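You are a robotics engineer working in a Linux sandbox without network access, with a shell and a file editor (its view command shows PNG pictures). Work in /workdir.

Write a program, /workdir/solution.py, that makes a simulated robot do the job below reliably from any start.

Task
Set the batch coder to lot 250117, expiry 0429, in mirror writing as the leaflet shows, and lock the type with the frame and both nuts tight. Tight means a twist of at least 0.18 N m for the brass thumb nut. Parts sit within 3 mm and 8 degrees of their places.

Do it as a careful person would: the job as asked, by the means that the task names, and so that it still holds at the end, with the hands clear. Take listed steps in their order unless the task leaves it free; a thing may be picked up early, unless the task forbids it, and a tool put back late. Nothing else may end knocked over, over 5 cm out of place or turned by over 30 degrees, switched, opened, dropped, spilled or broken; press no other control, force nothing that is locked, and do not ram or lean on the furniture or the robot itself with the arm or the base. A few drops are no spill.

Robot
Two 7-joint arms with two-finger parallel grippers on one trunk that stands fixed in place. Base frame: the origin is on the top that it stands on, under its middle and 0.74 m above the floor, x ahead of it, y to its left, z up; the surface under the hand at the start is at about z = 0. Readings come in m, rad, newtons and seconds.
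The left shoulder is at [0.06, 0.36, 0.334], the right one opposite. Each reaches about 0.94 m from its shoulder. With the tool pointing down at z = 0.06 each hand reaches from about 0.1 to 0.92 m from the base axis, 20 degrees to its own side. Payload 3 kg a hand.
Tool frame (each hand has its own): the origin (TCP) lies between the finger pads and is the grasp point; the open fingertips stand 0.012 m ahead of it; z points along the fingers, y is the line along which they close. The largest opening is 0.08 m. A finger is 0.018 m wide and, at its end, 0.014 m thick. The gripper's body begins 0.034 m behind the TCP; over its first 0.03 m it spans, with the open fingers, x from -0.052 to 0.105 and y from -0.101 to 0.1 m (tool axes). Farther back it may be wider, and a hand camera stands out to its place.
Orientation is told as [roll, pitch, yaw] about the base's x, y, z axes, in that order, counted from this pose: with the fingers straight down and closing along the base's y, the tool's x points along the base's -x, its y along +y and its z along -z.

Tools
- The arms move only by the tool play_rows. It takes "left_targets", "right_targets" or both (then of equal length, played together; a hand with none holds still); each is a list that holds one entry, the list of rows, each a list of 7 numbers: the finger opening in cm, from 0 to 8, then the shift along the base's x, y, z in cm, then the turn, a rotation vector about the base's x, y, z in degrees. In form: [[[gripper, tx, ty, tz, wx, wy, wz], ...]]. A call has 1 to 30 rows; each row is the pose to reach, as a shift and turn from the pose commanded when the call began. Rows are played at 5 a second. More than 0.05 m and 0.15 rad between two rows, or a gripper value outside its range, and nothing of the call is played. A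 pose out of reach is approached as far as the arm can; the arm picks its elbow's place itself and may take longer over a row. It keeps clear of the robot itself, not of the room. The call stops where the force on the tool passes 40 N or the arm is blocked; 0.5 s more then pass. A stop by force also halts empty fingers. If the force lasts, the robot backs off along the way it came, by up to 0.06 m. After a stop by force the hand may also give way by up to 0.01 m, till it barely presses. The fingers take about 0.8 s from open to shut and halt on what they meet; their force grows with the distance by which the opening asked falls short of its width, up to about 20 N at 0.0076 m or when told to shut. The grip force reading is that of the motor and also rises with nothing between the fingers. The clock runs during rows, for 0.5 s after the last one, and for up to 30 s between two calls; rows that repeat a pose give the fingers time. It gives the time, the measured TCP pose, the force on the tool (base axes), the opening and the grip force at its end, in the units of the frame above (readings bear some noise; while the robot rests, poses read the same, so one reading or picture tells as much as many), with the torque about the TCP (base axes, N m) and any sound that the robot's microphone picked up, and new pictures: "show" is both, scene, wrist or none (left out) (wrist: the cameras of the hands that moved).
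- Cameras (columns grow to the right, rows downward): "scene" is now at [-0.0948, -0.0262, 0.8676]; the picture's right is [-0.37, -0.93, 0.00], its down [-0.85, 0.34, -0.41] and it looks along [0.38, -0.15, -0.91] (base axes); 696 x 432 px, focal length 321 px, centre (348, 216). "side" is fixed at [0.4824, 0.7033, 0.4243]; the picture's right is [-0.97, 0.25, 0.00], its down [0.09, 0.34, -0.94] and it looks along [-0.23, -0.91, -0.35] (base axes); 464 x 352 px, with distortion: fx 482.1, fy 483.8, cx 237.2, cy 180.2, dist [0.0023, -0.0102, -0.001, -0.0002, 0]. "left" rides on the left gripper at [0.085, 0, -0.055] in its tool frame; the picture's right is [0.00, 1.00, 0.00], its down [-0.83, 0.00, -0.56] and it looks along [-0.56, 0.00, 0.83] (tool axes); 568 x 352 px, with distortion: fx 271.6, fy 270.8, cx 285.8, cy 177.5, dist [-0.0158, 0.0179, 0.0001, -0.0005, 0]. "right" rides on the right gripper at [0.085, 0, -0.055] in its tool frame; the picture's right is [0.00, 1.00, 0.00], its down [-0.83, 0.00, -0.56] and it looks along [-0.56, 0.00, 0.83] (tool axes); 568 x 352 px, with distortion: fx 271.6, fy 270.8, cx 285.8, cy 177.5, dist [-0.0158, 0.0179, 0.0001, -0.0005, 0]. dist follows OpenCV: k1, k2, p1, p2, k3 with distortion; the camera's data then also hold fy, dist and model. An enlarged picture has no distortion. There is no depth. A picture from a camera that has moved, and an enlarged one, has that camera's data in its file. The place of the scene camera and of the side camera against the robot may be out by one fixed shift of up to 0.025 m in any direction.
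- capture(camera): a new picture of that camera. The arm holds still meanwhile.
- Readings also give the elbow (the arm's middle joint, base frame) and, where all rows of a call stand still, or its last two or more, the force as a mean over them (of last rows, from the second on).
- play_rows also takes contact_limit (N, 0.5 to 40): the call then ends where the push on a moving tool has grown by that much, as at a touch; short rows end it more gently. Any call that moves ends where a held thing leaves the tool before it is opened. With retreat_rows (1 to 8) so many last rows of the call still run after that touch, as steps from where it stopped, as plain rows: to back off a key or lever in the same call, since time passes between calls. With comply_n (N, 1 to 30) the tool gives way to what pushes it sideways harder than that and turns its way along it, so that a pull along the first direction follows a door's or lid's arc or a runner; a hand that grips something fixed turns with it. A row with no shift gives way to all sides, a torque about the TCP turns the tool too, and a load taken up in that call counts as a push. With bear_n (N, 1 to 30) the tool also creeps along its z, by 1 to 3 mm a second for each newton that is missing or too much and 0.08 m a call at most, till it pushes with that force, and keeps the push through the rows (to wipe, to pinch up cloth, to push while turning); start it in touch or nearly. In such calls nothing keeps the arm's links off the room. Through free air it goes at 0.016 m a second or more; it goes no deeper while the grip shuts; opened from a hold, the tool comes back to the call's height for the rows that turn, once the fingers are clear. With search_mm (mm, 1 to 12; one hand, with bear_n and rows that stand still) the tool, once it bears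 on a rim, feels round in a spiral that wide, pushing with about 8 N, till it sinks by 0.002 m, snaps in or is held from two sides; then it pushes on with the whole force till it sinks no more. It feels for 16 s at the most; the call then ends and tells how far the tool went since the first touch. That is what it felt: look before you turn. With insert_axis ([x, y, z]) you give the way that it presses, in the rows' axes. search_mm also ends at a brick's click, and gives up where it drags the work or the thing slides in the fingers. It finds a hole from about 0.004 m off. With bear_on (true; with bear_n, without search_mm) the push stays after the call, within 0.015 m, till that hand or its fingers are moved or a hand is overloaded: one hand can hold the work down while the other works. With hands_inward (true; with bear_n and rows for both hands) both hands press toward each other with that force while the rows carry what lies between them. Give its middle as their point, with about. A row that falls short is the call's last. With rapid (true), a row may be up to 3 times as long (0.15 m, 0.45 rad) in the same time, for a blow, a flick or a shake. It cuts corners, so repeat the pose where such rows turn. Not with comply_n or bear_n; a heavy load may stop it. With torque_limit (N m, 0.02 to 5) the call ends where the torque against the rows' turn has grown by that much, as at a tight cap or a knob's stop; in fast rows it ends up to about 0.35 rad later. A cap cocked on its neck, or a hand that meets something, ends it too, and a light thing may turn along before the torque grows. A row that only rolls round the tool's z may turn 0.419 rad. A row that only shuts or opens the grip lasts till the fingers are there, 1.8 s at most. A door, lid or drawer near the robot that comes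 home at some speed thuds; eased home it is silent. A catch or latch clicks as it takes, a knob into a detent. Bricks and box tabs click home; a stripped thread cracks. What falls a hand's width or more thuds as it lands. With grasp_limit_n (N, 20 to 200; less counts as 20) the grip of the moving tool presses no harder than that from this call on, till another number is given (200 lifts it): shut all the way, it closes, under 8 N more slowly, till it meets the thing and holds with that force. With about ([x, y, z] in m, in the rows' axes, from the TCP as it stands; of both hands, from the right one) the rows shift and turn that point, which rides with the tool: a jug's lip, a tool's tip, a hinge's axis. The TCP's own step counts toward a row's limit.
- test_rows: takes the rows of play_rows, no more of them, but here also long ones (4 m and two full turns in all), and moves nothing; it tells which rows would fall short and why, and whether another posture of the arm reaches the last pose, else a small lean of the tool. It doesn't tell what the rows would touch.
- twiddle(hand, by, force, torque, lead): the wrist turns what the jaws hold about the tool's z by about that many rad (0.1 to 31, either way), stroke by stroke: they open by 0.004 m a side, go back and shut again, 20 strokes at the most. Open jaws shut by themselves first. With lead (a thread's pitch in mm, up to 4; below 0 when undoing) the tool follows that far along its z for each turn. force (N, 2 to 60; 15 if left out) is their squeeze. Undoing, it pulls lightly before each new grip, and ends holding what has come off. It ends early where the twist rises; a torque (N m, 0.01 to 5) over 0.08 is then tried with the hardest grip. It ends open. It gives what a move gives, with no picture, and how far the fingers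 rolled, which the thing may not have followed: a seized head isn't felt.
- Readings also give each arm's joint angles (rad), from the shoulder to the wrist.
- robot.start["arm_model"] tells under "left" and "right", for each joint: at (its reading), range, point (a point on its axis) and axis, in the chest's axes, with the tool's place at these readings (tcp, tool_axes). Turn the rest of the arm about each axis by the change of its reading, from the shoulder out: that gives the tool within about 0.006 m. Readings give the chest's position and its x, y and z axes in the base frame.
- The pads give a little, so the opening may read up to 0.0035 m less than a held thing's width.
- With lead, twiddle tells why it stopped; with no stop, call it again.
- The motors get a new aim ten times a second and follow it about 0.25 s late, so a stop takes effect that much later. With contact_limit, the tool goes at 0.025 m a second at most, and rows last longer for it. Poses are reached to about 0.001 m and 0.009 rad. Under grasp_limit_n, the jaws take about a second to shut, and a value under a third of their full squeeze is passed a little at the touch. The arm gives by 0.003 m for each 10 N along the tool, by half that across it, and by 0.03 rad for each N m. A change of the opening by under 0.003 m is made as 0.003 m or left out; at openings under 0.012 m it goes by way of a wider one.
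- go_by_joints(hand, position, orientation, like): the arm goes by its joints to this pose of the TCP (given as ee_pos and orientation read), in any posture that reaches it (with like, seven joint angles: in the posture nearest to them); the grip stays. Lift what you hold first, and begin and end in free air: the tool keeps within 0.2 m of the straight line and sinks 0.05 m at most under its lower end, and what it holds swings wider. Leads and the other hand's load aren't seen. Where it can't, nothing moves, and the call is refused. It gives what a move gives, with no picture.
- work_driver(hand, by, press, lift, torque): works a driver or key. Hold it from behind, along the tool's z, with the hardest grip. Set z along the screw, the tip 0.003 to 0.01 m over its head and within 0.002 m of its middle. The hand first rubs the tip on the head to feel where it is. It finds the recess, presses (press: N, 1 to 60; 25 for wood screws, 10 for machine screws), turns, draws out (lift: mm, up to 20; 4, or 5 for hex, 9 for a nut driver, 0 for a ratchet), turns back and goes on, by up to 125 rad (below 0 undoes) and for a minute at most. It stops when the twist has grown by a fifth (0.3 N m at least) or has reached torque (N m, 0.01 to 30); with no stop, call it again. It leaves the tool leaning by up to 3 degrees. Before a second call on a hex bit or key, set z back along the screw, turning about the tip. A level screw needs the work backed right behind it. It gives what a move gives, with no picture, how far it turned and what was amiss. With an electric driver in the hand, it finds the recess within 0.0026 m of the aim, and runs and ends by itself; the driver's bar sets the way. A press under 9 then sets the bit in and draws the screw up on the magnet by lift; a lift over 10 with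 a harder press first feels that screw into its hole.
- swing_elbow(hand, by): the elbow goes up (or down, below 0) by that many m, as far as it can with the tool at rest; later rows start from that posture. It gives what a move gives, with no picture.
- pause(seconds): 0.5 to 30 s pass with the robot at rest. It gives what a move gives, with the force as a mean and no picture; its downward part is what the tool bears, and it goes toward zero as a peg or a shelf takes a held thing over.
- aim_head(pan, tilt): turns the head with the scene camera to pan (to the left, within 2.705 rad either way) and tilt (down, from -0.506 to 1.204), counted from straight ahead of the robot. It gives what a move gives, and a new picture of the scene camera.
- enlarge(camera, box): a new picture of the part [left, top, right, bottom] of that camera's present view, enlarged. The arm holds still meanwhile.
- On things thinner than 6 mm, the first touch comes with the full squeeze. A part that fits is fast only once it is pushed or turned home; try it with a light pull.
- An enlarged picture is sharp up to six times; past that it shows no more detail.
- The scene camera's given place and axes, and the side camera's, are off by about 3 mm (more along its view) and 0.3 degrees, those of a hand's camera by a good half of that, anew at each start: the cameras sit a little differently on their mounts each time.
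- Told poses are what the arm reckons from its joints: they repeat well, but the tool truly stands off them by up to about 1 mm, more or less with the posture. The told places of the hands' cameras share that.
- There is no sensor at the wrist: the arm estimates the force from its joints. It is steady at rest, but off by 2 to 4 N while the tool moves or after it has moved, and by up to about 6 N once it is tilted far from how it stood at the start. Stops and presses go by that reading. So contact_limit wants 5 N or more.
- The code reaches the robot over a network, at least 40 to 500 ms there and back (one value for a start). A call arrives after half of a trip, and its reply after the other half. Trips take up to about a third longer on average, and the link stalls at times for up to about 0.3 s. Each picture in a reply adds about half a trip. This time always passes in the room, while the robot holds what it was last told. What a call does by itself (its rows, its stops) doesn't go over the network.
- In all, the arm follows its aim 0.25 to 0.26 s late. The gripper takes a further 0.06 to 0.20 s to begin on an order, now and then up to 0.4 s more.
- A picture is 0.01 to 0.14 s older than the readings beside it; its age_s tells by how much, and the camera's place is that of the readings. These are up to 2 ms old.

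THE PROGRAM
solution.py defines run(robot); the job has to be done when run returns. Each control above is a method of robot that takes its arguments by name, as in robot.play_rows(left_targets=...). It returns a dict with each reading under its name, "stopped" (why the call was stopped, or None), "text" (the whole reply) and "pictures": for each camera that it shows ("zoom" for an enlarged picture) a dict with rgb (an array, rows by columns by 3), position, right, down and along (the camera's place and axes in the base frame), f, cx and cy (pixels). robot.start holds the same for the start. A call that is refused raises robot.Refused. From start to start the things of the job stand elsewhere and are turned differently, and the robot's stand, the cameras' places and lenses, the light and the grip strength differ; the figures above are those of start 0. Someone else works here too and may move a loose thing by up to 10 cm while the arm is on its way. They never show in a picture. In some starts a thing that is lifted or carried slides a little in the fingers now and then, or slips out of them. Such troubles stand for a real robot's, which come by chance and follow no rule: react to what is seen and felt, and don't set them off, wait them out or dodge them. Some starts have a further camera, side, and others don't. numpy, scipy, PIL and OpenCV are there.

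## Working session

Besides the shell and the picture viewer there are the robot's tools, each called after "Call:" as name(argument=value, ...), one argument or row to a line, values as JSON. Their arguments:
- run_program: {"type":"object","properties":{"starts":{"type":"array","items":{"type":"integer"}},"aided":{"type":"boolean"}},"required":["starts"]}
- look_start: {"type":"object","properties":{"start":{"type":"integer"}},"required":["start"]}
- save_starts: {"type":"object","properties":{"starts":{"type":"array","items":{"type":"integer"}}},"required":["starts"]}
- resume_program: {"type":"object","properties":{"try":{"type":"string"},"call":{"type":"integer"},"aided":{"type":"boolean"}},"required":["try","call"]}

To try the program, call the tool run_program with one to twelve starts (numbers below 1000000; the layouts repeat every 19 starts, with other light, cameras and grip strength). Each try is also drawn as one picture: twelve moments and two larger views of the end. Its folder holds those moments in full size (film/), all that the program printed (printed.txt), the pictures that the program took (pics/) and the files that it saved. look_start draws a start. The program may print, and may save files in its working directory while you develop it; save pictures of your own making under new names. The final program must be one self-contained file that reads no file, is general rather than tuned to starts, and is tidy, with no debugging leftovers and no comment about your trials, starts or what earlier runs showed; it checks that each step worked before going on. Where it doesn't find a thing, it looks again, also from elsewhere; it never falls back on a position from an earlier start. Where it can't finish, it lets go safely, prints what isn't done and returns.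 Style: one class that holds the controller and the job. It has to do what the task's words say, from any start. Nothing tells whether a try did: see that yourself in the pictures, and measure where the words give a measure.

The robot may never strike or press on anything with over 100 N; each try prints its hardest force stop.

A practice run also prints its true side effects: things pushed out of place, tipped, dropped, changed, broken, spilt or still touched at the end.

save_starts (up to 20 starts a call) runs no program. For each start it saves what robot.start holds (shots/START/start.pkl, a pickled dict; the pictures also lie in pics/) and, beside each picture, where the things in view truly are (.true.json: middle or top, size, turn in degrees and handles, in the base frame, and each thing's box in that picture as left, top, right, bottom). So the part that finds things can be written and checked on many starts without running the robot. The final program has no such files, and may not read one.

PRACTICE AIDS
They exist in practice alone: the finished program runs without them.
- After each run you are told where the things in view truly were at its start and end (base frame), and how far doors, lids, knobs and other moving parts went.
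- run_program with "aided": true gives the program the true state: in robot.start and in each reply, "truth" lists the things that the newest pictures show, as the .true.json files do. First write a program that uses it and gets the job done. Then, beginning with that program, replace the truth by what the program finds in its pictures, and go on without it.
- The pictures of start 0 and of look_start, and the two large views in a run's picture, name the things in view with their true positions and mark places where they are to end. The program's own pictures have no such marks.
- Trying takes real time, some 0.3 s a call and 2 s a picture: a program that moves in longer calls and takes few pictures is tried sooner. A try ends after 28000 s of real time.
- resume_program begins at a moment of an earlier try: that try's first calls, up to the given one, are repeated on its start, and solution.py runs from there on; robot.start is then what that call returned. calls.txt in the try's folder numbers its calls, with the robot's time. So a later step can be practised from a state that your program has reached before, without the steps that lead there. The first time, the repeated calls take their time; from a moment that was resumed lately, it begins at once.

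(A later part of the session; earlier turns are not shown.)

Call:
run_program(
  starts=[33,34,37,38],
)

```text
start 33: the program ran to its end; ended at 1989 s after 1253 calls; force stops 0; side effects: none; picture: runs/045_start33/film.png
truly, at the start (base frame, m): blue type holder middle [0.32, -0.02, 0.029], turned -90.0 degrees; figure zero type middle [0.429, 0.201, 0.021], turned 47.0 degrees; figure zero type middle [0.484, 0.147, 0.021], turned 131.0 degrees; figure one type middle [0.345, 0.149, 0.021], turned -85.0 degrees; figure one type middle [0.206, 0.298, 0.021], turned 27.0 degrees; figure two type middle [0.28, 0.222, 0.021], turned 77.0 degrees; figure two type middle [0.283, 0.293, 0.021], turned 147.0 degrees; figure four type middle [0.483, -0.168, 0.021], turned -113.0 degrees; figure five type middle [0.418, -0.306, 0.021], turned 99.0 degrees; figure seven type middle [0.274, -0.295, 0.021], turned 87.0 degrees; figure nine type middle [0.246, -0.136, 0.021], turned 115.0 degrees; locking frame middle [0.435, -0.02, 0.019], turned -90.0 degrees; brass thumb nut middle [0.396, 0.15, 0.014], turned -90.0 degrees; brass thumb nut middle [0.407, -0.141, 0.014], turned -170.0 degrees; coder leaflet middle [0.625, -0.02, 0.133], turned -90.0 degrees; figure three type middle [0.345, -0.189, 0.021], turned -88.0 degrees
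truly, at the end (base frame, m): blue type holder middle [0.319, -0.019, 0.029], turned -90.0 degrees; figure zero type middle [0.303, -0.045, 0.037], turned -90.0 degrees; figure zero type middle [0.335, -0.028, 0.037], turned 90.0 degrees; figure one type middle [0.335, 0.006, 0.037], turned -90.0 degrees; figure one type middle [0.335, -0.011, 0.037], turned -90.0 degrees; figure two type middle [0.303, -0.011, 0.037], turned -90.0 degrees; figure two type middle [0.335, -0.061, 0.037], turned -90.0 degrees; figure four type middle [0.303, -0.028, 0.037], turned -90.0 degrees; figure five type middle [0.335, -0.045, 0.037], turned -90.0 degrees; figure seven type middle [0.335, 0.023, 0.037], turned -90.0 degrees; figure nine type middle [0.303, 0.006, 0.037], turned -90.0 degrees; locking frame middle [0.319, -0.019, 0.036], turned -90.0 degrees; brass thumb nut middle [0.319, 0.05, 0.043], turned -156.0 degrees; brass thumb nut middle [0.319, -0.074, 0.05], turned -134.0 degrees
Trouble with type 7, a 0: X dropped
Trouble with type 10, a 9: X dropped
Trouble with the frame: X dropped
Trouble with the frame: X dropped
Trouble with nut 1: X dropped
Trouble with nut 2: X dropped
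Trouble with nut 2: it could not be brought into a good hold
failed nut 2
The coder is set and locked.

start 34: the program ran to its end; ended at 2240 s after 1653 calls; force stops 0; side effects: none; picture: runs/045_start34/film.png
truly, at the start (base frame, m): blue type holder middle [0.317, -0.048, 0.029], turned 98.0 degrees; figure zero type middle [0.345, 0.287, 0.021], turned -105.0 degrees; figure zero type middle [0.439, 0.198, 0.021], turned 27.0 degrees; figure one type middle [0.368, 0.172, 0.021], turned -174.0 degrees; figure one type middle [0.301, 0.206, 0.021], turned -159.0 degrees; figure two type middle [0.207, -0.034, 0.021], turned 159.0 degrees; figure two type middle [0.219, 0.061, 0.021], turned -42.0 degrees; figure four type middle [0.478, -0.185, 0.021], turned -34.0 degrees; figure five type middle [0.421, -0.281, 0.021], turned -128.0 degrees; figure seven type middle [0.23, -0.281, 0.021], turned -60.0 degrees; figure nine type middle [0.213, -0.132, 0.021], turned 3.0 degrees; locking frame middle [0.435, -0.02, 0.019], turned -90.0 degrees; brass thumb nut middle [0.342, 0.079, 0.014], turned -156.0 degrees; brass thumb nut middle [0.496, -0.029, 0.014], turned 159.0 degrees; coder leaflet middle [0.625, -0.02, 0.133], turned -90.0 degrees; figure three type middle [0.345, -0.189, 0.021], turned -88.0 degrees
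truly, at the end (base frame, m): blue type holder middle [0.317, -0.048, 0.029], turned 98.0 degrees; figure zero type middle [0.33, -0.021, 0.037], turned -82.0 degrees; figure zero type middle [0.3, -0.042, 0.037], turned -82.0 degrees; figure one type middle [0.302, -0.059, 0.037], turned 98.0 degrees; figure one type middle [0.305, -0.075, 0.037], turned 97.0 degrees; figure two type middle [0.337, -0.054, 0.04], turned 98.0 degrees; figure two type middle [0.296, -0.008, 0.037], turned 97.0 degrees; figure four type middle [0.332, -0.037, 0.037], turned 97.0 degrees; figure five type middle [0.298, -0.025, 0.037], turned 97.0 degrees; figure seven type middle [0.307, -0.092, 0.037], turned 98.0 degrees; figure nine type middle [0.32, -0.06, 0.056], turned 98.0 degrees; locking frame middle [0.342, 0.077, 0.026], turned 122.0 degrees; brass thumb nut middle [0.342, 0.079, 0.014], turned -156.0 degrees; brass thumb nut middle [0.326, -0.117, 0.043], turned 79.0 degrees
Trouble with type 7, a 0: X dropped
Trouble with type 10, a 9: X dropped
Trouble with type 10, a 9: it could not be brought into a good hold
failed type 10, a 9
Trouble with the frame: X dropped
Trouble with the frame: X dropped
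Trouble with the frame: it slipped out of the fingers
Trouble with the frame: the arm strayed
Trouble with the frame: the arm strayed
Trouble with the frame: the arm strayed
failed the frame
Trouble with nut 1: it slipped out of the fingers
Trouble with nut 1: X dropped
Trouble with nut 2: none is to be seen that the hands can get at
failed nut 2
The coder is set and locked.

start 37: the program ran to its end; ended at 1798 s after 1285 calls; force stops 0; side effects: none; picture: runs/045_start37/film.png
truly, at the start (base frame, m): blue type holder middle [0.311, -0.059, 0.029], turned -92.0 degrees; figure zero type middle [0.371, 0.318, 0.021], turned 68.0 degrees; figure zero type middle [0.45, 0.11, 0.021], turned -180.0 degrees; figure one type middle [0.4, 0.104, 0.021], turned -160.0 degrees; figure one type middle [0.297, 0.2, 0.021], turned -138.0 degrees; figure two type middle [0.244, -0.095, 0.021], turned -153.0 degrees; figure two type middle [0.203, -0.094, 0.021], turned 90.0 degrees; figure four type middle [0.464, -0.194, 0.021], turned 176.0 degrees; figure five type middle [0.393, -0.318, 0.021], turned 127.0 degrees; figure seven type middle [0.225, -0.187, 0.021], turned 1.0 degrees; figure nine type middle [0.26, -0.315, 0.021], turned -21.0 degrees; locking frame middle [0.434, -0.011, 0.019], turned -91.0 degrees; brass thumb nut middle [0.363, 0.172, 0.014], turned -174.0 degrees; brass thumb nut middle [0.361, 0.101, 0.014], turned -165.0 degrees; coder leaflet middle [0.625, -0.02, 0.133], turned -90.0 degrees; figure three type middle [0.339, -0.177, 0.021], turned -90.0 degrees
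truly, at the end (base frame, m): blue type holder middle [0.312, -0.059, 0.029], turned -91.0 degrees; figure zero type middle [0.327, -0.068, 0.038], turned 89.0 degrees; figure zero type middle [0.295, -0.084, 0.038], turned -91.0 degrees; figure one type middle [0.328, -0.051, 0.038], turned -91.0 degrees; figure one type middle [0.328, -0.034, 0.037], turned -92.0 degrees; figure two type middle [0.296, -0.051, 0.038], turned -91.0 degrees; figure two type middle [0.327, -0.102, 0.038], turned -91.0 degrees; figure four type middle [0.295, -0.068, 0.038], turned -91.0 degrees; figure five type middle [0.327, -0.085, 0.038], turned -91.0 degrees; figure seven type middle [0.329, -0.017, 0.037], turned -91.0 degrees; figure nine type middle [0.296, -0.034, 0.037], turned -92.0 degrees; locking frame middle [0.312, -0.059, 0.036], turned -91.0 degrees; brass thumb nut middle [0.314, 0.01, 0.044], turned 143.0 degrees; brass thumb nut middle [0.331, -0.097, 0.056], turned -64.0 degrees
Trouble with type 7, a 0: X dropped
Trouble with type 7, a 0: it has slid in the fingers, which would meet its neighbours
Trouble with type 10, a 9: X dropped
Trouble with the frame: X dropped
Trouble with the frame: X dropped
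Trouble with the frame: it slipped out of the fingers
Trouble with nut 1: X dropped
Trouble with nut 2: X dropped
Trouble with nut 2: none is to be seen that the hands can get at
failed nut 2
The coder is set and locked.

start 38: the program ran to its end; ended at 1740 s after 1101 calls; force stops 0; side effects: none; picture: runs/045_start38/film.png
truly, at the start (base frame, m): blue type holder middle [0.306, -0.02, 0.029], turned 87.0 degrees; figure zero type middle [0.449, 0.174, 0.021], turned -8.0 degrees; figure zero type middle [0.345, 0.145, 0.021], turned -84.0 degrees; figure one type middle [0.488, 0.006, 0.021], turned -5.0 degrees; figure one type middle [0.183, 0.104, 0.007], turned -80.0 degrees; figure two type middle [0.21, 0.221, 0.021], turned -161.0 degrees; figure two type middle [0.278, -0.183, 0.021], turned 131.0 degrees; figure four type middle [0.479, -0.212, 0.021], turned 154.0 degrees; figure five type middle [0.493, -0.306, 0.021], turned 12.0 degrees; figure seven type middle [0.218, -0.399, 0.021], turned 36.0 degrees; figure nine type middle [0.188, -0.282, 0.007], turned 95.0 degrees; locking frame middle [0.435, -0.07, 0.019], turned -90.0 degrees; brass thumb nut middle [0.409, -0.192, 0.014], turned 134.0 degrees; brass thumb nut middle [0.4, -0.284, 0.014], turned 171.0 degrees; coder leaflet middle [0.616, -0.075, 0.133], turned -91.0 degrees; figure three type middle [0.345, -0.239, 0.021], turned -88.0 degrees
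truly, at the end (base frame, m): blue type holder middle [0.306, -0.019, 0.029], turned 86.0 degrees; figure zero type middle [0.291, -0.009, 0.038], turned -94.0 degrees; figure zero type middle [0.324, 0.005, 0.038], turned -93.0 degrees; figure one type middle [0.29, -0.027, 0.038], turned 86.0 degrees; figure one type middle [0.289, -0.044, 0.037], turned 86.0 degrees; figure two type middle [0.322, -0.029, 0.038], turned 86.0 degrees; figure two type middle [0.293, 0.024, 0.038], turned 86.0 degrees; figure four type middle [0.323, -0.012, 0.038], turned 86.0 degrees; figure five type middle [0.292, 0.008, 0.038], turned 86.0 degrees; figure seven type middle [0.288, -0.06, 0.037], turned 86.0 degrees; figure nine type middle [0.321, -0.045, 0.037], turned 86.0 degrees; locking frame middle [0.307, -0.019, 0.036], turned 86.0 degrees; brass thumb nut middle [0.302, -0.088, 0.044], turned 82.0 degrees; brass thumb nut middle [0.311, 0.05, 0.044], turned -43.0 degrees
Trouble with type 7, a 0: X dropped
Trouble with type 10, a 9: X dropped
Trouble with the frame: X dropped
Trouble with the frame: X dropped
Trouble with nut 1: X dropped
Trouble with nut 2: X dropped
Trouble with nut 2: X dropped
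The coder is set and locked.
```

```bash
cd /workdir; ls; wc -l src/*.py; cat build.py; cat st.sh
```

```text
__pycache__
build.py
cand.pkl
dev.py
dev_tail.py
devlib.py
geo.py
lay.py
mont.py
pics
runs
shots
showlog.py
solution.py
src
st.sh
start0
state.pkl
sv.py
v
x1.py
x2.py
x3.py
x4.py
x5.py
x6.py
x7.py
  168 src/a_geometry.py
  142 src/b_shapes.py
  102 src/c_fit.py
  244 src/d_find.py
  314 src/e_plan.py
  699 src/f_job.py
 1669 total
import sys,glob,re
src=''.join(open(f).read() for f in sorted(glob.glob('/workdir/src/*.py')))
a=sys.argv[1:]
if a[:1]==['final']: out=src
else:
    cfg={k:(int(v) if v.isdigit() else v) for k,v in (x.split('=') for x in a)}
    out=src+open('/workdir/dev_tail.py').read().replace('__CFG__',repr(cfg))
    if 'extra' in cfg: out+=open('/workdir/'+cfg['extra']).read()
    if 'run' in cfg: print([l for l in open('/workdir/runs/%s/log.txt'%cfg['run']) if l.startswith('==== step %d '%cfg['step'])])
compile(out,'solution.py','exec'); open('/workdir/solution.py','w').write(out); print(len(src.split('\n')),'lines')
#!/bin/bash
# st.sh run step [lines] [width] [q: leave out plain moves]
F='^ *> \(find\|choose_grasp\|height_over\|identify\|inspect\|look_at\)\|^ *< inspect'
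[ -n "$5" ] && F="$F"'\|^ *\.[0-9]* [0-9.]* [lr] \([0-9]* *\[\|HOP\|1 grasp\)\|> survey\|frame_is_home\|> look_\|> locate\|< find'
awk -v a="==== step $2 " -v b="==== step $(($2+1)) " 'index($0,a)==1{f=1} index($0,b)==1{f=0} f' /workdir/runs/$1/log.txt | grep -v "$F" | sed 's/  */ /g; s/\[ /[/g' | cut -c1-${4:-200} | uniq | sed -n "${3:-1,60}p"
```

```bash
cd /workdir; cat src/f_job.py
```

```text
# ---------------------------------------------------------------- the controller and the job

SURVEY = [(430, 170, 280, 25), (360, 250, 270, 35)]  # x, y to the hand's own side, z, pitch
FURTHER_SURVEY = [(300, 90, 220, 42), (500, 100, 240, 30), (470, 350, 260, 30), (350, 330, 240, 50)]
PARKING = [(400, 320, 660), (450, 310, 510), (400, 250, 600)]
FRAME_SEAT, NUT_SEAT = 6.0, 17.0  # the heights of their tops over the holder, once they are home
HOLDER_TOP = BOARD_HIGH + HOLDER_HIGH
TOP_CORNERS = corners(BLOCK) * [1, 1, 0]
NUT_OPENING = 33.0
TRIES = 6


class BatchCoder:
    """One arm works at a time, and the other waits aside. A step that goes wrong raises RuntimeError."""

    def __init__(self, robot):
        self.robot, self.readings = robot, robot.start
        self.arm, self.other = (arm_of(robot.start, hand) for hand in SIDES)
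        self.aim, self.opening, self.held = self.pose(), 80.0, None
        self.board = self.leaflet = self.holder = self.frame = None
        self.things, self.fitted = [], []
        self.chance = np.random.default_rng(0)

    def run(self):
        todo = [("finding the holder and the frame", self.find_bench)]
        todo += [(f"type {k + 1}, a {pocket.figure}", self.set_type, pocket) for k, pocket in enumerate(POCKETS)]
        todo += [("the frame", self.set_frame)]
        todo += [(f"nut {k + 1}", self.set_nut, np.array([x, 0, 0])) for k, x in enumerate((-STUD_X, STUD_X))]
        while todo and self.attempt(*todo[0]):
            todo.pop(0)
        if not self.attempt("clearing the hands", self.clear_hands) and self.held:
            self.attempt("letting go", self.lay_down_here)
        print("Not done: " + "; ".join(step[0] for step in todo) if todo else "The coder is set and locked.")

    def attempt(self, name, step, *arguments):
        self.arm.barred, self.other.barred = [], []
        for count in range(TRIES):
            try:
                if count:
                    self.recover()
                step(*arguments)
                return True
            except (RuntimeError, ValueError, self.robot.Refused) as trouble:
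                print(f"Trouble with {name}: {trouble}")
        return False

    def recover(self):
        """Lay down what is held, and see anew where everything is."""
        self.let_go()
        if self.frame:
            self.look_over([self.look() for _ in self.stops(SURVEY)])

    def let_go(self):
        if self.held:
            self.move(raised(self.aim, LOW_WAY))
            self.put_down()
        else:
            self.grip(max(self.opening, min(80, self.width() + 4)))
            self.move(raised(self.aim, LOW_WAY))

    def clear_hands(self):
        self.let_go()
        self.park()

    def lay_down_here(self):
        self.feel(at(z=-self.aim[2, 3]) @ self.aim, 7)
        self.release(self.held.opening, 45)

    # ------------------------------------------------------------ moving

    def pose(self):
        """Where the hand is. Its readings are all off by one shift against the places told of its camera."""
        return at(*self.arm.bias) @ told_pose(self.readings, self.arm.hand)

    def width(self):
        return 1000 * self.readings[f"{self.arm.hand}_width"]

    def note(self, readings, aim):
        """Take in the end of a move toward an aim. Gives why it was stopped, or None."""
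        self.readings = readings
        stopped = readings["stopped"] or ("the arm fell short" if "out of reach" in readings["text"] else None)
        self.aim = self.pose() if stopped or aim is None else aim
        if self.held and self.width() < self.held.width - 3:
            self.held = None
            raise RuntimeError("it slipped out of the fingers")
        return stopped

    def play(self, poses, openings=None, **options):
        """Play rows through the poses. Gives why they were stopped, or None."""
        for first in range(0, len(poses), 30):
            some = poses[first:first + 30]
            targets = {f"{self.arm.hand}_targets": [as_rows(self.aim, some, openings or self.opening)]}
            stopped = self.note(self.robot.play_rows(**targets, **options), None if "bear_n" in options else some[-1])
            if stopped:
                return stopped
        return None

    def follow(self, poses):
        """Go through free air. The readings scatter about the pose commanded, so they only mend its reckoning."""
        stopped = self.play(poses)
        miss = six(inverse(self.aim) @ self.pose())
        if stopped or length(miss[:3]) > 6 or length(miss[3:]) > 4:
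            self.aim = self.pose()
            raise RuntimeError(stopped or "the arm strayed")
        self.aim = self.aim @ from_six(0.3 * miss)

    def move(self, pose):
        self.follow(steps(self.aim, pose))

    def feel(self, pose, limit=9):
        """Move slowly till something is touched. Gives how far from the pose the hand ends."""
        self.play(steps(self.aim, pose, stride=5), contact_limit=limit)
        return length(place(pose) - place(self.pose()))

    def grip(self, opening):
        self.opening = opening
        self.play([self.aim], grasp_limit_n=50)

    def travel(self, poses):
        """Go to the first of some poses to which a way is free."""
        if not any(map(self.go, itertools.islice(poses, 8))):
            raise RuntimeError("no way is free")

    def go(self, pose):
        """Go to a pose, if need be by way of open air. Gives whether that worked; if not, the pose is barred."""
        if self.go_across(pose) or self.go_across(hand_pose((400, 170 * self.arm.side, 250))) and self.go_across(pose):
            return True
        self.arm.barred.append(pose)
        return False

    def go_across(self, pose):
        """Go over everything: low and by rows where that leaves the arm in good postures, else by the joints."""
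        return self.go_by_rows(pose, 0.6) or self.go_by_joints(pose) or self.go_by_rows(pose, 2.0)

    def route(self, pose):
        """What it takes to plan a way to a pose."""
        solids = PALM + fingers(self.opening or self.width())
        if self.held:
            solids += posed(self.held.pose, self.held.thing.part.boxes)
        joints = np.array(self.readings[f"{self.arm.hand}_joint angles"])
        return self.arm, joints, self.aim, pose, solids, self.obstacles() + self.arm.bounds

    def go_by_rows(self, pose, swivel):
        way = way_by_rows(*self.route(pose), swivel)
        if not way or not self.rows_reach(way):
            return False
        self.follow(way)
        return True

    def go_by_joints(self, pose):
        way = way_by_joints(*self.route(pose))
        if not way or not self.rows_reach(steps(self.aim, way[0])):
            return False
        first, last, joints = way
        self.move(first)
        if not self.hop(last, joints) or not self.rows_reach(steps(last, pose)):
            return False
        self.move(pose)
        return True

    def rows_reach(self, poses):
        """Ask the robot whether it can follow the poses."""
        rows = as_rows(self.aim, poses[::-(len(poses) // 25 + 1)][::-1], self.opening)
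        try:
            answer = self.robot.test_rows(**{f"{self.arm.hand}_targets": [rows]})["text"]
        except self.robot.Refused:
            return False
        return "fall short" not in answer

    def hop(self, pose, joints):
        """Go by the joints. Gives whether the hand got there."""
        position = (place(pose) - self.arm.bias) / 1000
        orientation = Rotation.from_matrix((pose @ FINGERS_DOWN)[:3, :3]).as_euler("xyz")
        try:
            readings = self.robot.go_by_joints(hand=self.arm.hand, position=position.tolist(),
                                               orientation=orientation.tolist(), like=joints.tolist())
        except self.robot.Refused:
            return False
        return not self.note(readings, pose)

    def park(self):
        self.travel(hand_pose((x, y * self.arm.side, z)) for x, y, z in PARKING)

    def use(self, arm):
        """Let an arm take over."""
        if arm is not self.arm:
            self.park()
            self.arm, self.other = arm, self.arm
            self.aim, self.opening = self.pose(), min(80.0, self.width())

    # ------------------------------------------------------------ what stands where

    def fitted_boxes(self, *parts):
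        return [solid for part, pose in self.fitted if part in parts for solid in posed(self.holder @ pose, part.boxes)]

    def holder_boxes(self):
        return posed(self.holder, [BLOCK, *STUDS]) + self.fitted_boxes(TYPE, FRAME, NUT)

    def loose_boxes(self, grow=0.0, but=None):
        return [solid for thing in self.things if thing is not but for solid in posed(thing.pose, thing.part.boxes, grow)]

    def frame_boxes(self):
        """The frame while it lies loose."""
        return [] if self.frame.pose is None else posed(self.frame.pose, FRAME.boxes)

    def obstacles(self, but=None):
        if not self.frame:
            return [box((0, 900), (-900, 900), (0, 100)), box((520, 900), (-900, 900), (0, 170))]
        return ([TABLE] + posed(self.board, [BOARD, *RAILS, *TRAYS.boxes]) + self.holder_boxes()
                + posed(self.leaflet, LEAFLET.boxes, 1.5) + self.loose_boxes(but=but)
                + (self.frame_boxes() if but is not self.frame else []))

    def supports(self):
        solids = posed(self.holder, [BLOCK]) + self.fitted_boxes(FRAME) + self.frame_boxes()
        return sorted(solids + posed(self.board, [BOARD]) + [TABLE], key=top_of, reverse=True)

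    def warm_fixtures(self):
        """What has the colour of the loose things without being one."""
        return (posed(self.board, TRAYS.boxes, 2) + posed(self.leaflet, LEAFLET.boxes, 1)
                + posed(self.holder, STUDS, 2) + posed(np.eye(4), self.fitted_boxes(TYPE, NUT), 2))

    # ------------------------------------------------------------ looking

    def look(self, points=None):
        """A picture from the working hand: all that its camera sees, or enlarged round some points."""
        camera = self.arm.camera
        centre = half = camera.size / 2
        if points is not None:
            camera.pose = self.pose() @ camera.mount @ camera.error
            pixels = project(camera, points)
            half = half * np.clip((np.ptp(pixels, axis=0) / camera.size).max(), 1 / 6, 1)
            centre = np.clip((pixels.min(0) + pixels.max(0)) / 2, half, camera.size - half)
        window = np.rint(np.r_[centre - half, centre + half]).astype(int).tolist()
        picture = self.robot.enlarge(camera=self.arm.hand, box=window)["pictures"]["zoom"]
        view = lens_of(picture)
        view.hand_pose, view.told, view.pose = view.pose @ inverse(camera.mount), view.pose, view.pose @ camera.error
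        view.smooth = cv2.GaussianBlur(np.float32(picture["rgb"]), (0, 0), 0.7)
        view.blockers, view.tint = posed(view.hand_pose, fingers(self.width()), 1.0), camera.tint
        self.arm.bias += 0.15 * (place(view.hand_pose) - place(self.pose()))
        return view

    def stops(self, stops):
        """Take each hand in turn to the stops on its side, the working hand first."""
        for arm in (self.arm, self.other):
            self.use(arm)
            self.opening = 80.0
            for x, y, z, pitch in stops:
                pose = hand_pose((x, y * arm.side, z), pitch=pitch)
                if can_reach(arm, pose) and self.go(pose):
                    yield arm

    def find_bench(self):
        self.holder, self.frame, views = None, None, []
        self.use(self.other)
        for arm in self.stops(SURVEY):
            views.append((arm.camera, self.look()))
            arm.camera.tint = np.median(chroma(views[-1][1]))
        self.locate_holder([view for _, view in views])
        for arm in (self.arm, self.other):
            self.calibrate(arm)
        for camera, view in views:
            view.pose = view.told @ camera.error
        self.look_over([view for _, view in views])

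    def look_over(self, views):
        """Find the large parts in some wide views, and then go and look for the small ones."""
        board, share = locate(views, TRAYS, at(320, 0, BOARD_HIGH + RIM_HIGH), range(-8, 9), (120, 200),
                              [5, 5, 0.01, 0.01, 0.01, 2])
        if share < 0.3:
            raise RuntimeError("the board is not found")
        self.board, self.leaflet = board, locate_leaflet(views, board)
        self.arm.bounds = self.other.bounds = bounds(max(530, 590 + board[1, 3]), 590 - board[1, 3])
        self.locate_holder(views)
        if not self.fitted_boxes(FRAME):
            self.locate_frame(views)
        self.survey(SURVEY)

    def locate_holder(self, views):
        part, spread = holder_with(self.fitted), [5, 5, 1, 0.5, 0.5, 3]
        yaws, flips, pose, share = range(0, 180, 3), (0, 180), None, 0
        if self.holder is not None:
            yaws, flips = heading(self.holder[:3, 0]) + np.arange(-60, 61, 3), (0,)
            pose, share = fit(views, part, self.holder, spread, (9, 6, 4, 3, 2, 1.5))
        if share < 0.85:
            anew = locate(views, part, at(320, 0, HOLDER_TOP), yaws, (200, 300), spread, flips)
            pose, share = best_of([(pose, share), anew])
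        if share < 0.3:
            raise RuntimeError("the holder is not found")
        self.holder = level(pose, HOLDER_TOP)

    def locate_frame(self, views):
        found = []
        for plane in frame_planes(self.holder):
            found.append(locate(views, FRAME, *plane, [5, 5, 4, 4, 4, 3], (0, 180), self.fitted_boxes(TYPE)))
            if found[-1][1] > 0.85:
                break
        pose, share = best_of(found)
        if share < 0.4:
            raise RuntimeError("the frame is not found")
        ground = BOARD_HIGH if lowest(pose, FRAME.boxes) > BOARD_HIGH / 2 else 0
        self.frame = Record(part=FRAME, stance="upright", pose=pose, ground=ground, figure=None, score=share, looks=0)

    def calibrate(self, arm):
        """Find how a camera truly sits on its hand, from the holder as seen from three sides."""
        self.use(arm)
        sightings = []
        for yaw in (0, -90, -180):
            poses = (hand_pose(place(self.holder) + [x, 0, 100], arm.side * (yaw + off)) @ at(x=10)
                     for x in (0, 40) for off in (0, 20, -20))
            self.travel(pose for pose in poses if can_reach(arm, pose))
            view = self.look(carry(self.holder, TOP_CORNERS))
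            pose, share = best_of(fit([view], holder_with([]), self.holder @ at(x, y), [5, 5, 5, 1, 1, 2],
                                      (5, 4, 3, 2, 1, 0.6, 0.4)) for x in (0, -5, 5) for y in (0, -5, 5))
            if share < 0.4:
                raise RuntimeError("the holder is not where it was")
            sightings.append((view.told, inverse(view.pose) @ pose))

        def holder(numbers):
            return self.holder @ at(*numbers[6:8]) @ turn(Z, numbers[8])

        def misses(numbers):
            return np.concatenate([numbers[:6] / [2, 2, 2, 0.2, 0.2, 0.2]] + [
< truncated lines 325-434 >
...f choose_grasp(self, thing, goals):
        return next(ranked_grasps(thing, goals, self.obstacles(but=thing), (self.arm, self.other)), None)

    def take(self, part, figure, seats):
        """Pick up a thing so that it can be fitted, after standing it up or moving it if need be.

        seats are the poses on the holder that it may have. Gives the one to go for.
        """
        for _ in range(16):
            goals = [self.holder @ seat for seat in seats]
            thing, grasp = self.find(part, figure, goals)
            seen = self.inspect(thing, grasp)
            if not seen or seen.part is not part or length(middle(part, seen.pose) - middle(part, thing.pose)) > 25:
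                continue
            if seen.figure != figure and (seen.figure or seen.stance == "upright"):
                continue
            grasp = self.choose_grasp(seen, goals)
            if not grasp or grasp.arm is not self.arm or not self.pick(seen, grasp):
                continue
            if grasp.use == "fit" and self.width() < grasp.width + 0.8:
                return inverse(self.holder) @ grasp.goal
            self.put_down(goals, grasp.use == "tilt")
        raise RuntimeError("it could not be brought into a good hold")

    def pick(self, thing, grasp):
        """Take hold of a thing and lift it. Gives whether that worked; a grasp that failed is not tried again."""
        self.opening, above = grasp.opening, at(*35 * grasp.way_out) @ grasp.pose
        if not self.go(above):
            return False
        if self.rows_reach(steps(self.aim, grasp.pose, stride=12)) and self.feel(grasp.pose) < 4:
            self.grip(0)
        if self.opening or not grasp.width - 3.5 < self.width() < grasp.span + 1:
            self.grip(grasp.opening)
            self.move(above)
            self.arm.barred.append(grasp.pose)
            return False
        self.held = Record(thing=thing, pose=grasp.held, width=min(self.width(), grasp.width),
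                           opening=min(grasp.opening, grasp.width + 12), pitch=grasp.pitch)
        self.things = [other for other in self.things if other is not thing]
        if thing is self.frame:
            thing.pose = None
        self.move(at(*35 * grasp.way_out) @ self.aim)
        return True

    def put_down(self, goals=(), tilt=False):
        """Set the held thing on a free part of the board; with goals, where it can be taken in a better way."""
        held = self.held
        pitch = tilting_pitch(held.thing, held.pose) if tilt else held.pitch
        landings = itertools.islice(itertools.chain(self.landings(pitch, goals), self.landings(pitch, ())), 8)
        pose, thing = first_of((landing for landing in landings if self.go(at(z=20) @ landing[0])),
                               "there is no room to put it down")
        if self.feel(at(z=-0.7 if tilt else 0.5) @ pose, 7) > 12:
            raise RuntimeError("it met something on the way down")
        self.release(held.opening, 45)
        if thing.part is FRAME:
            self.frame = thing
        else:
            self.things.append(thing)

    def landings(self, pitch, goals):
        """The hand's poses in which the held thing would rest on the board, each with the thing as it would stand."""
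        part, held, obstacles = self.held.thing.part, self.held.pose, self.obstacles()
        standing = [solid for solid in obstacles if top_of(solid) > BOARD_HIGH + 1]
        spots = carry(self.board, lattice(120, 300, 15).reshape(-1, 3))
        room = np.min([distance(spots, solid) for solid in standing], 0)
        cost = length(spots - [400, 150 * self.arm.side, 0]) / 100 - np.minimum(room, 50) / 10
        for spot in spots[np.argsort(cost)][:150 if goals else 450:3]:
            for yaw in sorted(range(0, 360, 30), key=lambda yaw: abs(twist(self.arm, hand_pose(spot, yaw)) + 45)):
                landed = resting(part, hand_pose(spot, yaw, pitch) @ held, spot, BOARD_HIGH)
                pose, flat = landed @ inverse(held), resting(part, settled(landed), spot, BOARD_HIGH)
                if (effort(self.arm, pose) > (2.5 if goals else 6) or clearance(posed(landed, part.boxes), standing) < 8
                        or not can_stand(self.arm, pose, self.held.opening, obstacles, 2, BOARD_HIGH)):
                    continue
                thing = changed(self.held.thing, pose=flat, stance=stance_of(flat), ground=BOARD_HIGH, score=2.0,
                                looks=0)
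                if not goals or any(ranked_grasps(thing, goals, obstacles, (self.arm, self.other), limit=3)):
                    yield pose, thing

    def release(self, opening, rise):
        self.held = None
        self.grip(opening)
        self.move(at(z=rise) @ self.aim)

    # ------------------------------------------------------------ fitting

    def hand_for(self, pose):
        """The hand's pose that gives the held thing this pose on the holder."""
        return self.holder @ pose @ inverse(self.held.pose)

    def height_over(self, seat):
        return (inverse(self.holder @ seat) @ self.pose() @ self.held.pose)[2, 3]

    def bring(self, seat, high, low, points):
        """Bring the held thing over its seat, and look at it from two heights."""
        self.travel([self.hand_for(at(z=high) @ seat)])
        self.look_at_work(TOP_CORNERS)
        self.move(self.hand_for(at(z=low + 12) @ seat))
        if self.feel(self.hand_for(at(z=low) @ seat)) > 3:
            raise RuntimeError("it met something over the holder")
        self.look_at_work(points)

    def set_type(self, pocket):
        seats = [pocket.pose @ turn(Z, flip) for flip in ((0, 180) if pocket.figure == "0" else (0,))]
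        seat = self.take(TYPE, pocket.figure, seats)
        around = carry(pocket.pose, corners(box((-25, 25), (-20, 20), (POCKET_DEEP, POCKET_DEEP))))
        self.bring(seat, 45, 13, around)
        for count in range(4):
            if abs((inverse(seat) @ inverse(self.holder) @ self.hand_for(seat) @ at(z=PAD))[0, 3]) > 2:
                raise RuntimeError("it has slid in the fingers, which would meet its neighbours")
            self.move(self.hand_for(at(*self.chance.normal(0, 0.3 * count, 2), POCKET_DEEP + 1.5) @ seat))
            self.play([self.aim] * 3, bear_n=8, search_mm=3, insert_axis=[0, 0, -1])
            if self.height_over(seat) < 1.5 + count:
                break
            self.move(at(z=14 - self.height_over(seat)) @ self.aim)
            self.look_at_work(around)
        else:
            raise RuntimeError("it does not go into its pocket")
        self.release(self.width() + 3.5, 30)
        view = self.look(carry(self.holder @ seat, corners(box((-14, 14), (-14, 14), (15, 30)))))
        figure, match, pose = read_figure(view, self.holder @ seat, 2.0)
        if match < 0.55 or figure != pocket.figure or figure != "0" and pose[:3, 1] @ self.holder[:3, 1] < 0:
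            raise RuntimeError("its figure does not show in the pocket")
        self.fitted.append((TYPE, pocket.pose))

    def set_frame(self):
        seat = at(z=FRAME_SEAT)
        if not self.frame_is_home():
            self.take(FRAME, None, [seat])
            if not any(self.lower_frame(seat) for _ in range(5)):
                raise RuntimeError("it does not go over the types and the studs")
            self.release(FRAME_WIDE + 8, 30)
            self.frame.pose = self.holder @ seat
            if not self.frame_is_home():
                raise RuntimeError("it does not lie flat on the holder")
        self.frame.pose = None
        self.fitted.append((FRAME, seat))

    def frame_is_home(self):
        """Whether the frame, if it is on the holder at all, shows lying flat in its place."""
        home = self.holder @ at(z=FRAME_SEAT)
        if length(place(self.frame.pose) - place(home)) > 12:
            return False
        self.stand_over(place(home), yaw_of(self.aim), FRAME_WIDE + 8)
        pose, share = fit([self.look()], FRAME, home, [2, 2, 5, 4, 4, 1], (5, 3, 2, 1, 0.6),
                          self.fitted_boxes(TYPE) + posed(self.holder, STUDS, 1))
        return share > 0.5 and (np.abs(six(inverse(home) @ pose)) < [2.5, 2.5, 3.5, 2.5, 1.5, 2]).all()

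    def lower_frame(self, seat):
        """Measure from beside the holder, which the frame would hide, and coax it down. Gives whether it went."""
        sides = (self.hand_for(at(y=y * np.sign(self.holder[0, 1]), z=35) @ seat) @ at(x=35) for y in (102, -102, 75))
        self.travel(pose for pose in sides if can_stand(self.arm, pose, FRAME_WIDE, self.obstacles()))
        self.look_at_work(TOP_CORNERS)
        for height in (35, 20):
            self.move(self.hand_for(at(z=height) @ seat))
        for span in (0, 1.1, 1.4, 1.7, 1.4, 2.0):
            if span:
                self.wiggle(self.hand_for(at(z=self.height_over(seat) - 1.6) @ seat), span)
            self.feel(at(z=3.5 - self.height_over(seat)) @ self.aim, 6)
            if self.height_over(seat) < 5.5:
                return True
        self.move(at(z=35 - self.height_over(seat)) @ self.aim)
        return False

    def wiggle(self, pressed, span):
        """Circle round a pose in which the hand presses lightly."""
        angles = np.linspace(0, 6 * np.pi, 18) + self.chance.uniform(0, 2 * np.pi)
        circle = [at(radius * np.cos(angle), radius * np.sin(angle)) @ pressed @ turn(Z, 0.5 * np.sin(1.7 * angle))
                  for angle, radius in zip(angles, span * np.linspace(1.2, 0.4, 18))]
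        self.play([pressed, *circle, pressed])

    def set_nut(self, stud):
        seat = at(*stud + NUT_SEAT * Z)
        if not any(part is NUT and length(place(pose) - place(seat)) < 1 for part, pose in self.fitted):
            self.start_nut(stud)
            self.fitted.append((NUT, seat))
        self.screw_nut(stud)
        self.stand_over(place(self.holder), yaw_of(self.aim), NUT_OPENING)
        self.locate_holder([self.look()])

    def stroke_ways(self, stud):
        """For each arm and each way round: a cost, the arm, and the yaws on the holder between which it turns a nut."""
        for arm, flip in itertools.product((self.arm, self.other), (0, 180)):
            yaws = np.add((80, -8) if stud[0] < 0 else (8, -80), flip)  # so the fingers pass the types
            poses = [self.holder @ hand_pose(stud + NUT_SEAT * Z, yaw) for yaw in np.linspace(*yaws, 5)]
            if can_reach(arm, *poses):
                yield max(effort(arm, pose) for pose in poses) + 0.8 * (arm is not self.arm), arm, yaws

    def start_nut(self, stud):
        """Slide a nut over the tip of a stud."""
        self.take(NUT, None, [at(*stud + NUT_SEAT * Z) @ turn(Z, yaw) for yaw in range(0, 360, 30)])
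        yaws = [yaws[0] for _, arm, yaws in sorted(self.stroke_ways(stud), key=lambda way: way[0]) if arm is self.arm]
        yaw = (yaws + [-self.arm.side * 45 - heading(self.holder[:3, 0])])[0]
        self.held.pose = self.held.pose @ turn(Z, -yaw_of(FINGERS_DOWN @ self.held.pose))
        on_tip = at(*stud + (STUD_HIGH + NUT_HIGH) * Z) @ turn(Z, yaw)
        around = stud + corners(box((-40, 40), (-45, 45), (0, 0)))
        self.bring(on_tip, 30, 4, around)
        for count in range(4):
            self.move(self.hand_for(at(*self.chance.normal(0, 0.3 * count, 2), 1.5) @ on_tip))
            self.play([self.aim] * 3, bear_n=6, search_mm=2.5, insert_axis=[0, 0, -1])
            if -8 < self.height_over(on_tip) < -2.5:
                break
            self.move(at(z=5 - self.height_over(on_tip)) @ self.aim)
            self.look_at_work(around)
        else:
            raise RuntimeError("it does not go onto its stud")
        self.release(NUT_OPENING, 0)

    def look_at_nut(self, nut):
        """Measure a nut that is on its stud, at whatever height."""
        view = self.look(carry(nut, corners(box((-22, 22), (-22, 22), (-14, 2)))))
        guesses = [nut] + [level(nut, HOLDER_TOP + NUT_SEAT + height) for height in (0, 2, 4, 6)]
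        pose, share = best_of(fit([view], NUT, guess, [1.5, 1.5, 2, 0.2, 0.2, 0.1], (3, 2, 1.2, 0.7, 0.5),
                                  alike=self.fitted_boxes(TYPE)) for guess in guesses)
        if share < 0.45:
            raise RuntimeError("the nut does not show on its stud")
        return at(*place(pose)) @ turn(Z, heading(self.holder[:3, 0]))

    def screw_nut(self, stud):
        """Turn a nut down, stroke by stroke, till it sits on the frame and keeps standing the twist asked for."""
        _, arm, (first, last) = first_of(sorted(self.stroke_ways(stud), key=lambda way: way[0]), "it is out of reach")
        nut, grasp = self.holder @ at(*stud + (NUT_SEAT + 4) * Z), hand_pose([0, 0, PAD - 1], first)
        if arm is not self.arm or length(six(inverse(nut @ grasp) @ self.aim)) > 10:
            self.move(raised(self.aim, LOW_WAY))
            self.use(arm)
            self.opening = NUT_OPENING
            self.travel([at(z=20) @ nut @ grasp])
            nut = self.look_at_nut(nut)
            if self.feel(nut @ grasp) > 2.5:
                raise RuntimeError("the fingers met something beside the nut")
        start, stood = place(nut), []
        for count, twist_limit in zip(range(40), itertools.cycle((1.15 * TIGHT, 2.2 * TIGHT))):
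            nut = self.look_at_nut(nut)
            back = np.clip((start - place(nut))[:2] / 2, -1, 1)  # the strokes tend to walk the loose holder away
            self.move(at(*back) @ nut @ grasp)
            height = nut[2, 3] - HOLDER_TOP - NUT_SEAT
            if height > 0.9 and count < 10:
                self.spin(first - last)
            elif (rose := self.tighten(first - last, twist_limit)) or stood:
                stood.append(rose)
            if height < 2.5 and len(stood) > 7 and sum(stood[2:]) > 1:
                return self.move(at(z=40) @ self.aim)
        raise RuntimeError(f"it is not tight, and stands {height:.1f} mm over its seat")

    def spin(self, angle):
        """Three quick strokes: grip, turn, open and go back."""
        arc = [self.aim @ turn(Z, part) for part in np.linspace(0, angle, 5)]
        if self.turn_nut((arc + arc[::-1]) * 3, ([0] * 5 + [self.opening] * 5) * 3, 4 * TIGHT):
            self.grip(self.opening)

    def tighten(self, angle, twist_limit):
        """One slow stroke, in which the pads slip on a tight nut. Gives whether the twist rose to the limit."""
        start = self.aim
        rose = self.turn_nut([start @ turn(Z, part) for part in np.linspace(0, angle, 9)], 9 * [0], twist_limit)
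        back = np.linspace(0, wrap(yaw_of(self.aim) - yaw_of(start)), 5)
        self.turn_nut([self.aim @ turn(Z, part) for part in back], None, 4 * TIGHT)
        return rose

    def turn_nut(self, poses, openings, twist_limit):
        stopped = self.play(poses, openings, torque_limit=twist_limit)
        if stopped and "torque" not in stopped:
            raise RuntimeError(stopped)
        return bool(stopped)


def run(robot):
    BatchCoder(robot).run()
```

```bash
cd /workdir; sed -n 320,438p src/f_job.py
```

```text
        def holder(numbers):
            return self.holder @ at(*numbers[6:8]) @ turn(Z, numbers[8])

        def misses(numbers):
            return np.concatenate([numbers[:6] / [2, 2, 2, 0.2, 0.2, 0.2]] + [
                six(inverse(holder(numbers)) @ told @ from_six(numbers) @ seen) / [0.3, 0.3, 0.3, 0.15, 0.15, 0.1]
                for told, seen in sightings])

        best = least_squares(misses, np.zeros(9))
        if np.abs(best.fun).max() > 12:
            raise RuntimeError("the views of the holder disagree")
        arm.camera.error, self.holder = from_six(best.x), holder(best.x)

    def survey(self, stops):
        for _ in self.stops(stops):
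            self.scan()

    def scan(self):
        """Bring the list of loose things up to date with what the camera shows from where it stands."""
        view, tried = self.look(), []
        tall = self.holder_boxes() + self.frame_boxes()
        self.things = [thing for thing in self.things if not has_gone(view, thing, tall)]
        while len(tried) < 25:
            spots = [spot for spot in warm_spots(view, self.warm_fixtures() + self.loose_boxes(4))
                     if unit(place(view.pose) - spot)[2] > 0.72 and in_picture(view, project(view, spot), 14)
                     and abs(spot[1]) < 570 and all(length(spot - other) > 8 for other in tried)]
            if not spots:
                break
            tried.append(spots[0])
            self.identify(spots[0])

    def identify(self, point):
        """Look closely at a place, and note what stands there in place of what was thought to."""
        self.things = [thing for thing in self.things if length((middle(thing.part, thing.pose) - point)[:2]) > 10]
        view = self.look(point + 24 * np.vstack([np.eye(3), -np.eye(3)]))
        thing = recognise(view, point, self.supports(), self.warm_fixtures() + self.loose_boxes(1))
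        if thing:
            centre = middle(thing.part, thing.pose)
            self.things = [other for other in self.things if length(middle(other.part, other.pose) - centre) > 11]
            self.things.append(thing)
        return thing

    def candidates(self, part, figure):
        """The things to go for: those known to be right, types that have not been read, and what is in doubt."""
        if part is FRAME:
            return [self.frame]
        options = [thing for thing in self.things if thing.score < SURE and not thing.looks or thing.part is part and (
            thing.figure == figure or thing.figure is None and (thing.stance != "upright" or thing.looks < 2))]
        return sorted(options, key=lambda thing: (
            thing.part is not part, thing.figure != figure, thing.stance != "upright", -thing.score))

    def find(self, part, figure, goals):
        """A thing to go for and a grasp for it. One that has only been seen from afar may still lack a grasp."""
        for stops in ([], SURVEY, FURTHER_SURVEY):
            if stops:
                self.survey(stops)
            for thing in self.candidates(part, figure):
                if (grasp := self.choose_grasp(thing, goals)) or not thing.looks:
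                    return thing, grasp
        self.things, self.arm.barred, self.other.barred = [], [], []
        raise RuntimeError("none is to be seen that the hands can get at")

    def stand_over(self, point, yaw, opening):
        """Take the empty hand to where its camera has a close view of a point."""
        self.opening = opening
        poses = (hand_pose(point + above * Z, yaw + off) @ at(x=behind)
                 for above, behind in ((70, 0), (110, 0), (110, 50), (150, 120), (220, 190), (260, 250))
                 for off in (0, 45, -45, 90, -90, 135, -135, 180))
        self.travel(pose for pose in poses if can_stand(self.arm, pose, opening, self.obstacles()))

    def inspect(self, thing, grasp):
        """Look at a thing from close by. Gives what is there now, or None."""
        centre = middle(thing.part, thing.pose)
        self.use(grasp.arm if grasp else self.arm)
        yaw = heading(-thing.pose[:3, 2]) if 15 < lean(thing.pose) < 135 else yaw_of(grasp.pose) if grasp else 0
        thing.looks += 1
        self.stand_over(centre, yaw, grasp.opening if grasp else 80.0)
        if thing is self.frame:
            return self.inspect_frame()
        seen = self.identify(centre)
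        self.scan()
        if seen and seen.stance == thing.stance:
            seen.looks = thing.looks
            seen.figure = seen.figure or (thing.figure if "side" in seen.stance else None)
        return seen

    def inspect_frame(self):
        view, blockers = self.look(), self.holder_boxes() + self.loose_boxes(1)
        pose, share = best_of(fit([view], FRAME, self.frame.pose @ turn(X, roll) @ turn(Z, flip), [4, 4, 2, 2, 2, 2],
                                  (5, 3, 2, 1, 0.6), blockers) for flip in (0, 180) for roll in (0, -7, 7))
        if share < 0.5:
            raise RuntimeError("the frame is not where it was")
        self.frame.pose = pose
        self.scan()
        return self.frame

    def look_at_work(self, points):
        """Measure where the holder stands, and how the held thing sits in the fingers."""
        part = self.held.thing.part
        own = [corners(solid) for solid in posed(self.pose() @ self.held.pose, part.boxes, 4)]
        view = self.look(np.vstack([carry(self.holder, points), *own]))
        alike = posed(self.board, TRAYS.boxes, 2) + self.fitted_boxes(TYPE) + self.loose_boxes()
        pose, share = refit_held(view, part, view.hand_pose @ self.held.pose, alike)
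        if share < 0.3:
            raise RuntimeError("it does not show in the fingers as it should")
        self.held.pose = inverse(view.hand_pose) @ pose
        pose, share = fit([view], holder_with(self.fitted), self.holder, [2, 2, 0.5, 0.2, 0.2, 0.7],
                          (3, 2, 1.2, 0.7, 0.5), posed(pose, part.boxes, 1.5))
        if share < 0.3:
            raise RuntimeError("the holder is not where it was")
        self.holder = level(pose, pose[2, 3])

    # ------------------------------------------------------------ picking up and putting down

    def choose_grasp(self, thing, goals):
        return next(ranked_grasps(thing, goals, self.obstacles(but=thing), (self.arm, self.other)), None)

    def take(self, part, figure, seats):
        """Pick up a thing so that it can be fitted, after standing it up or moving it if need be.
```

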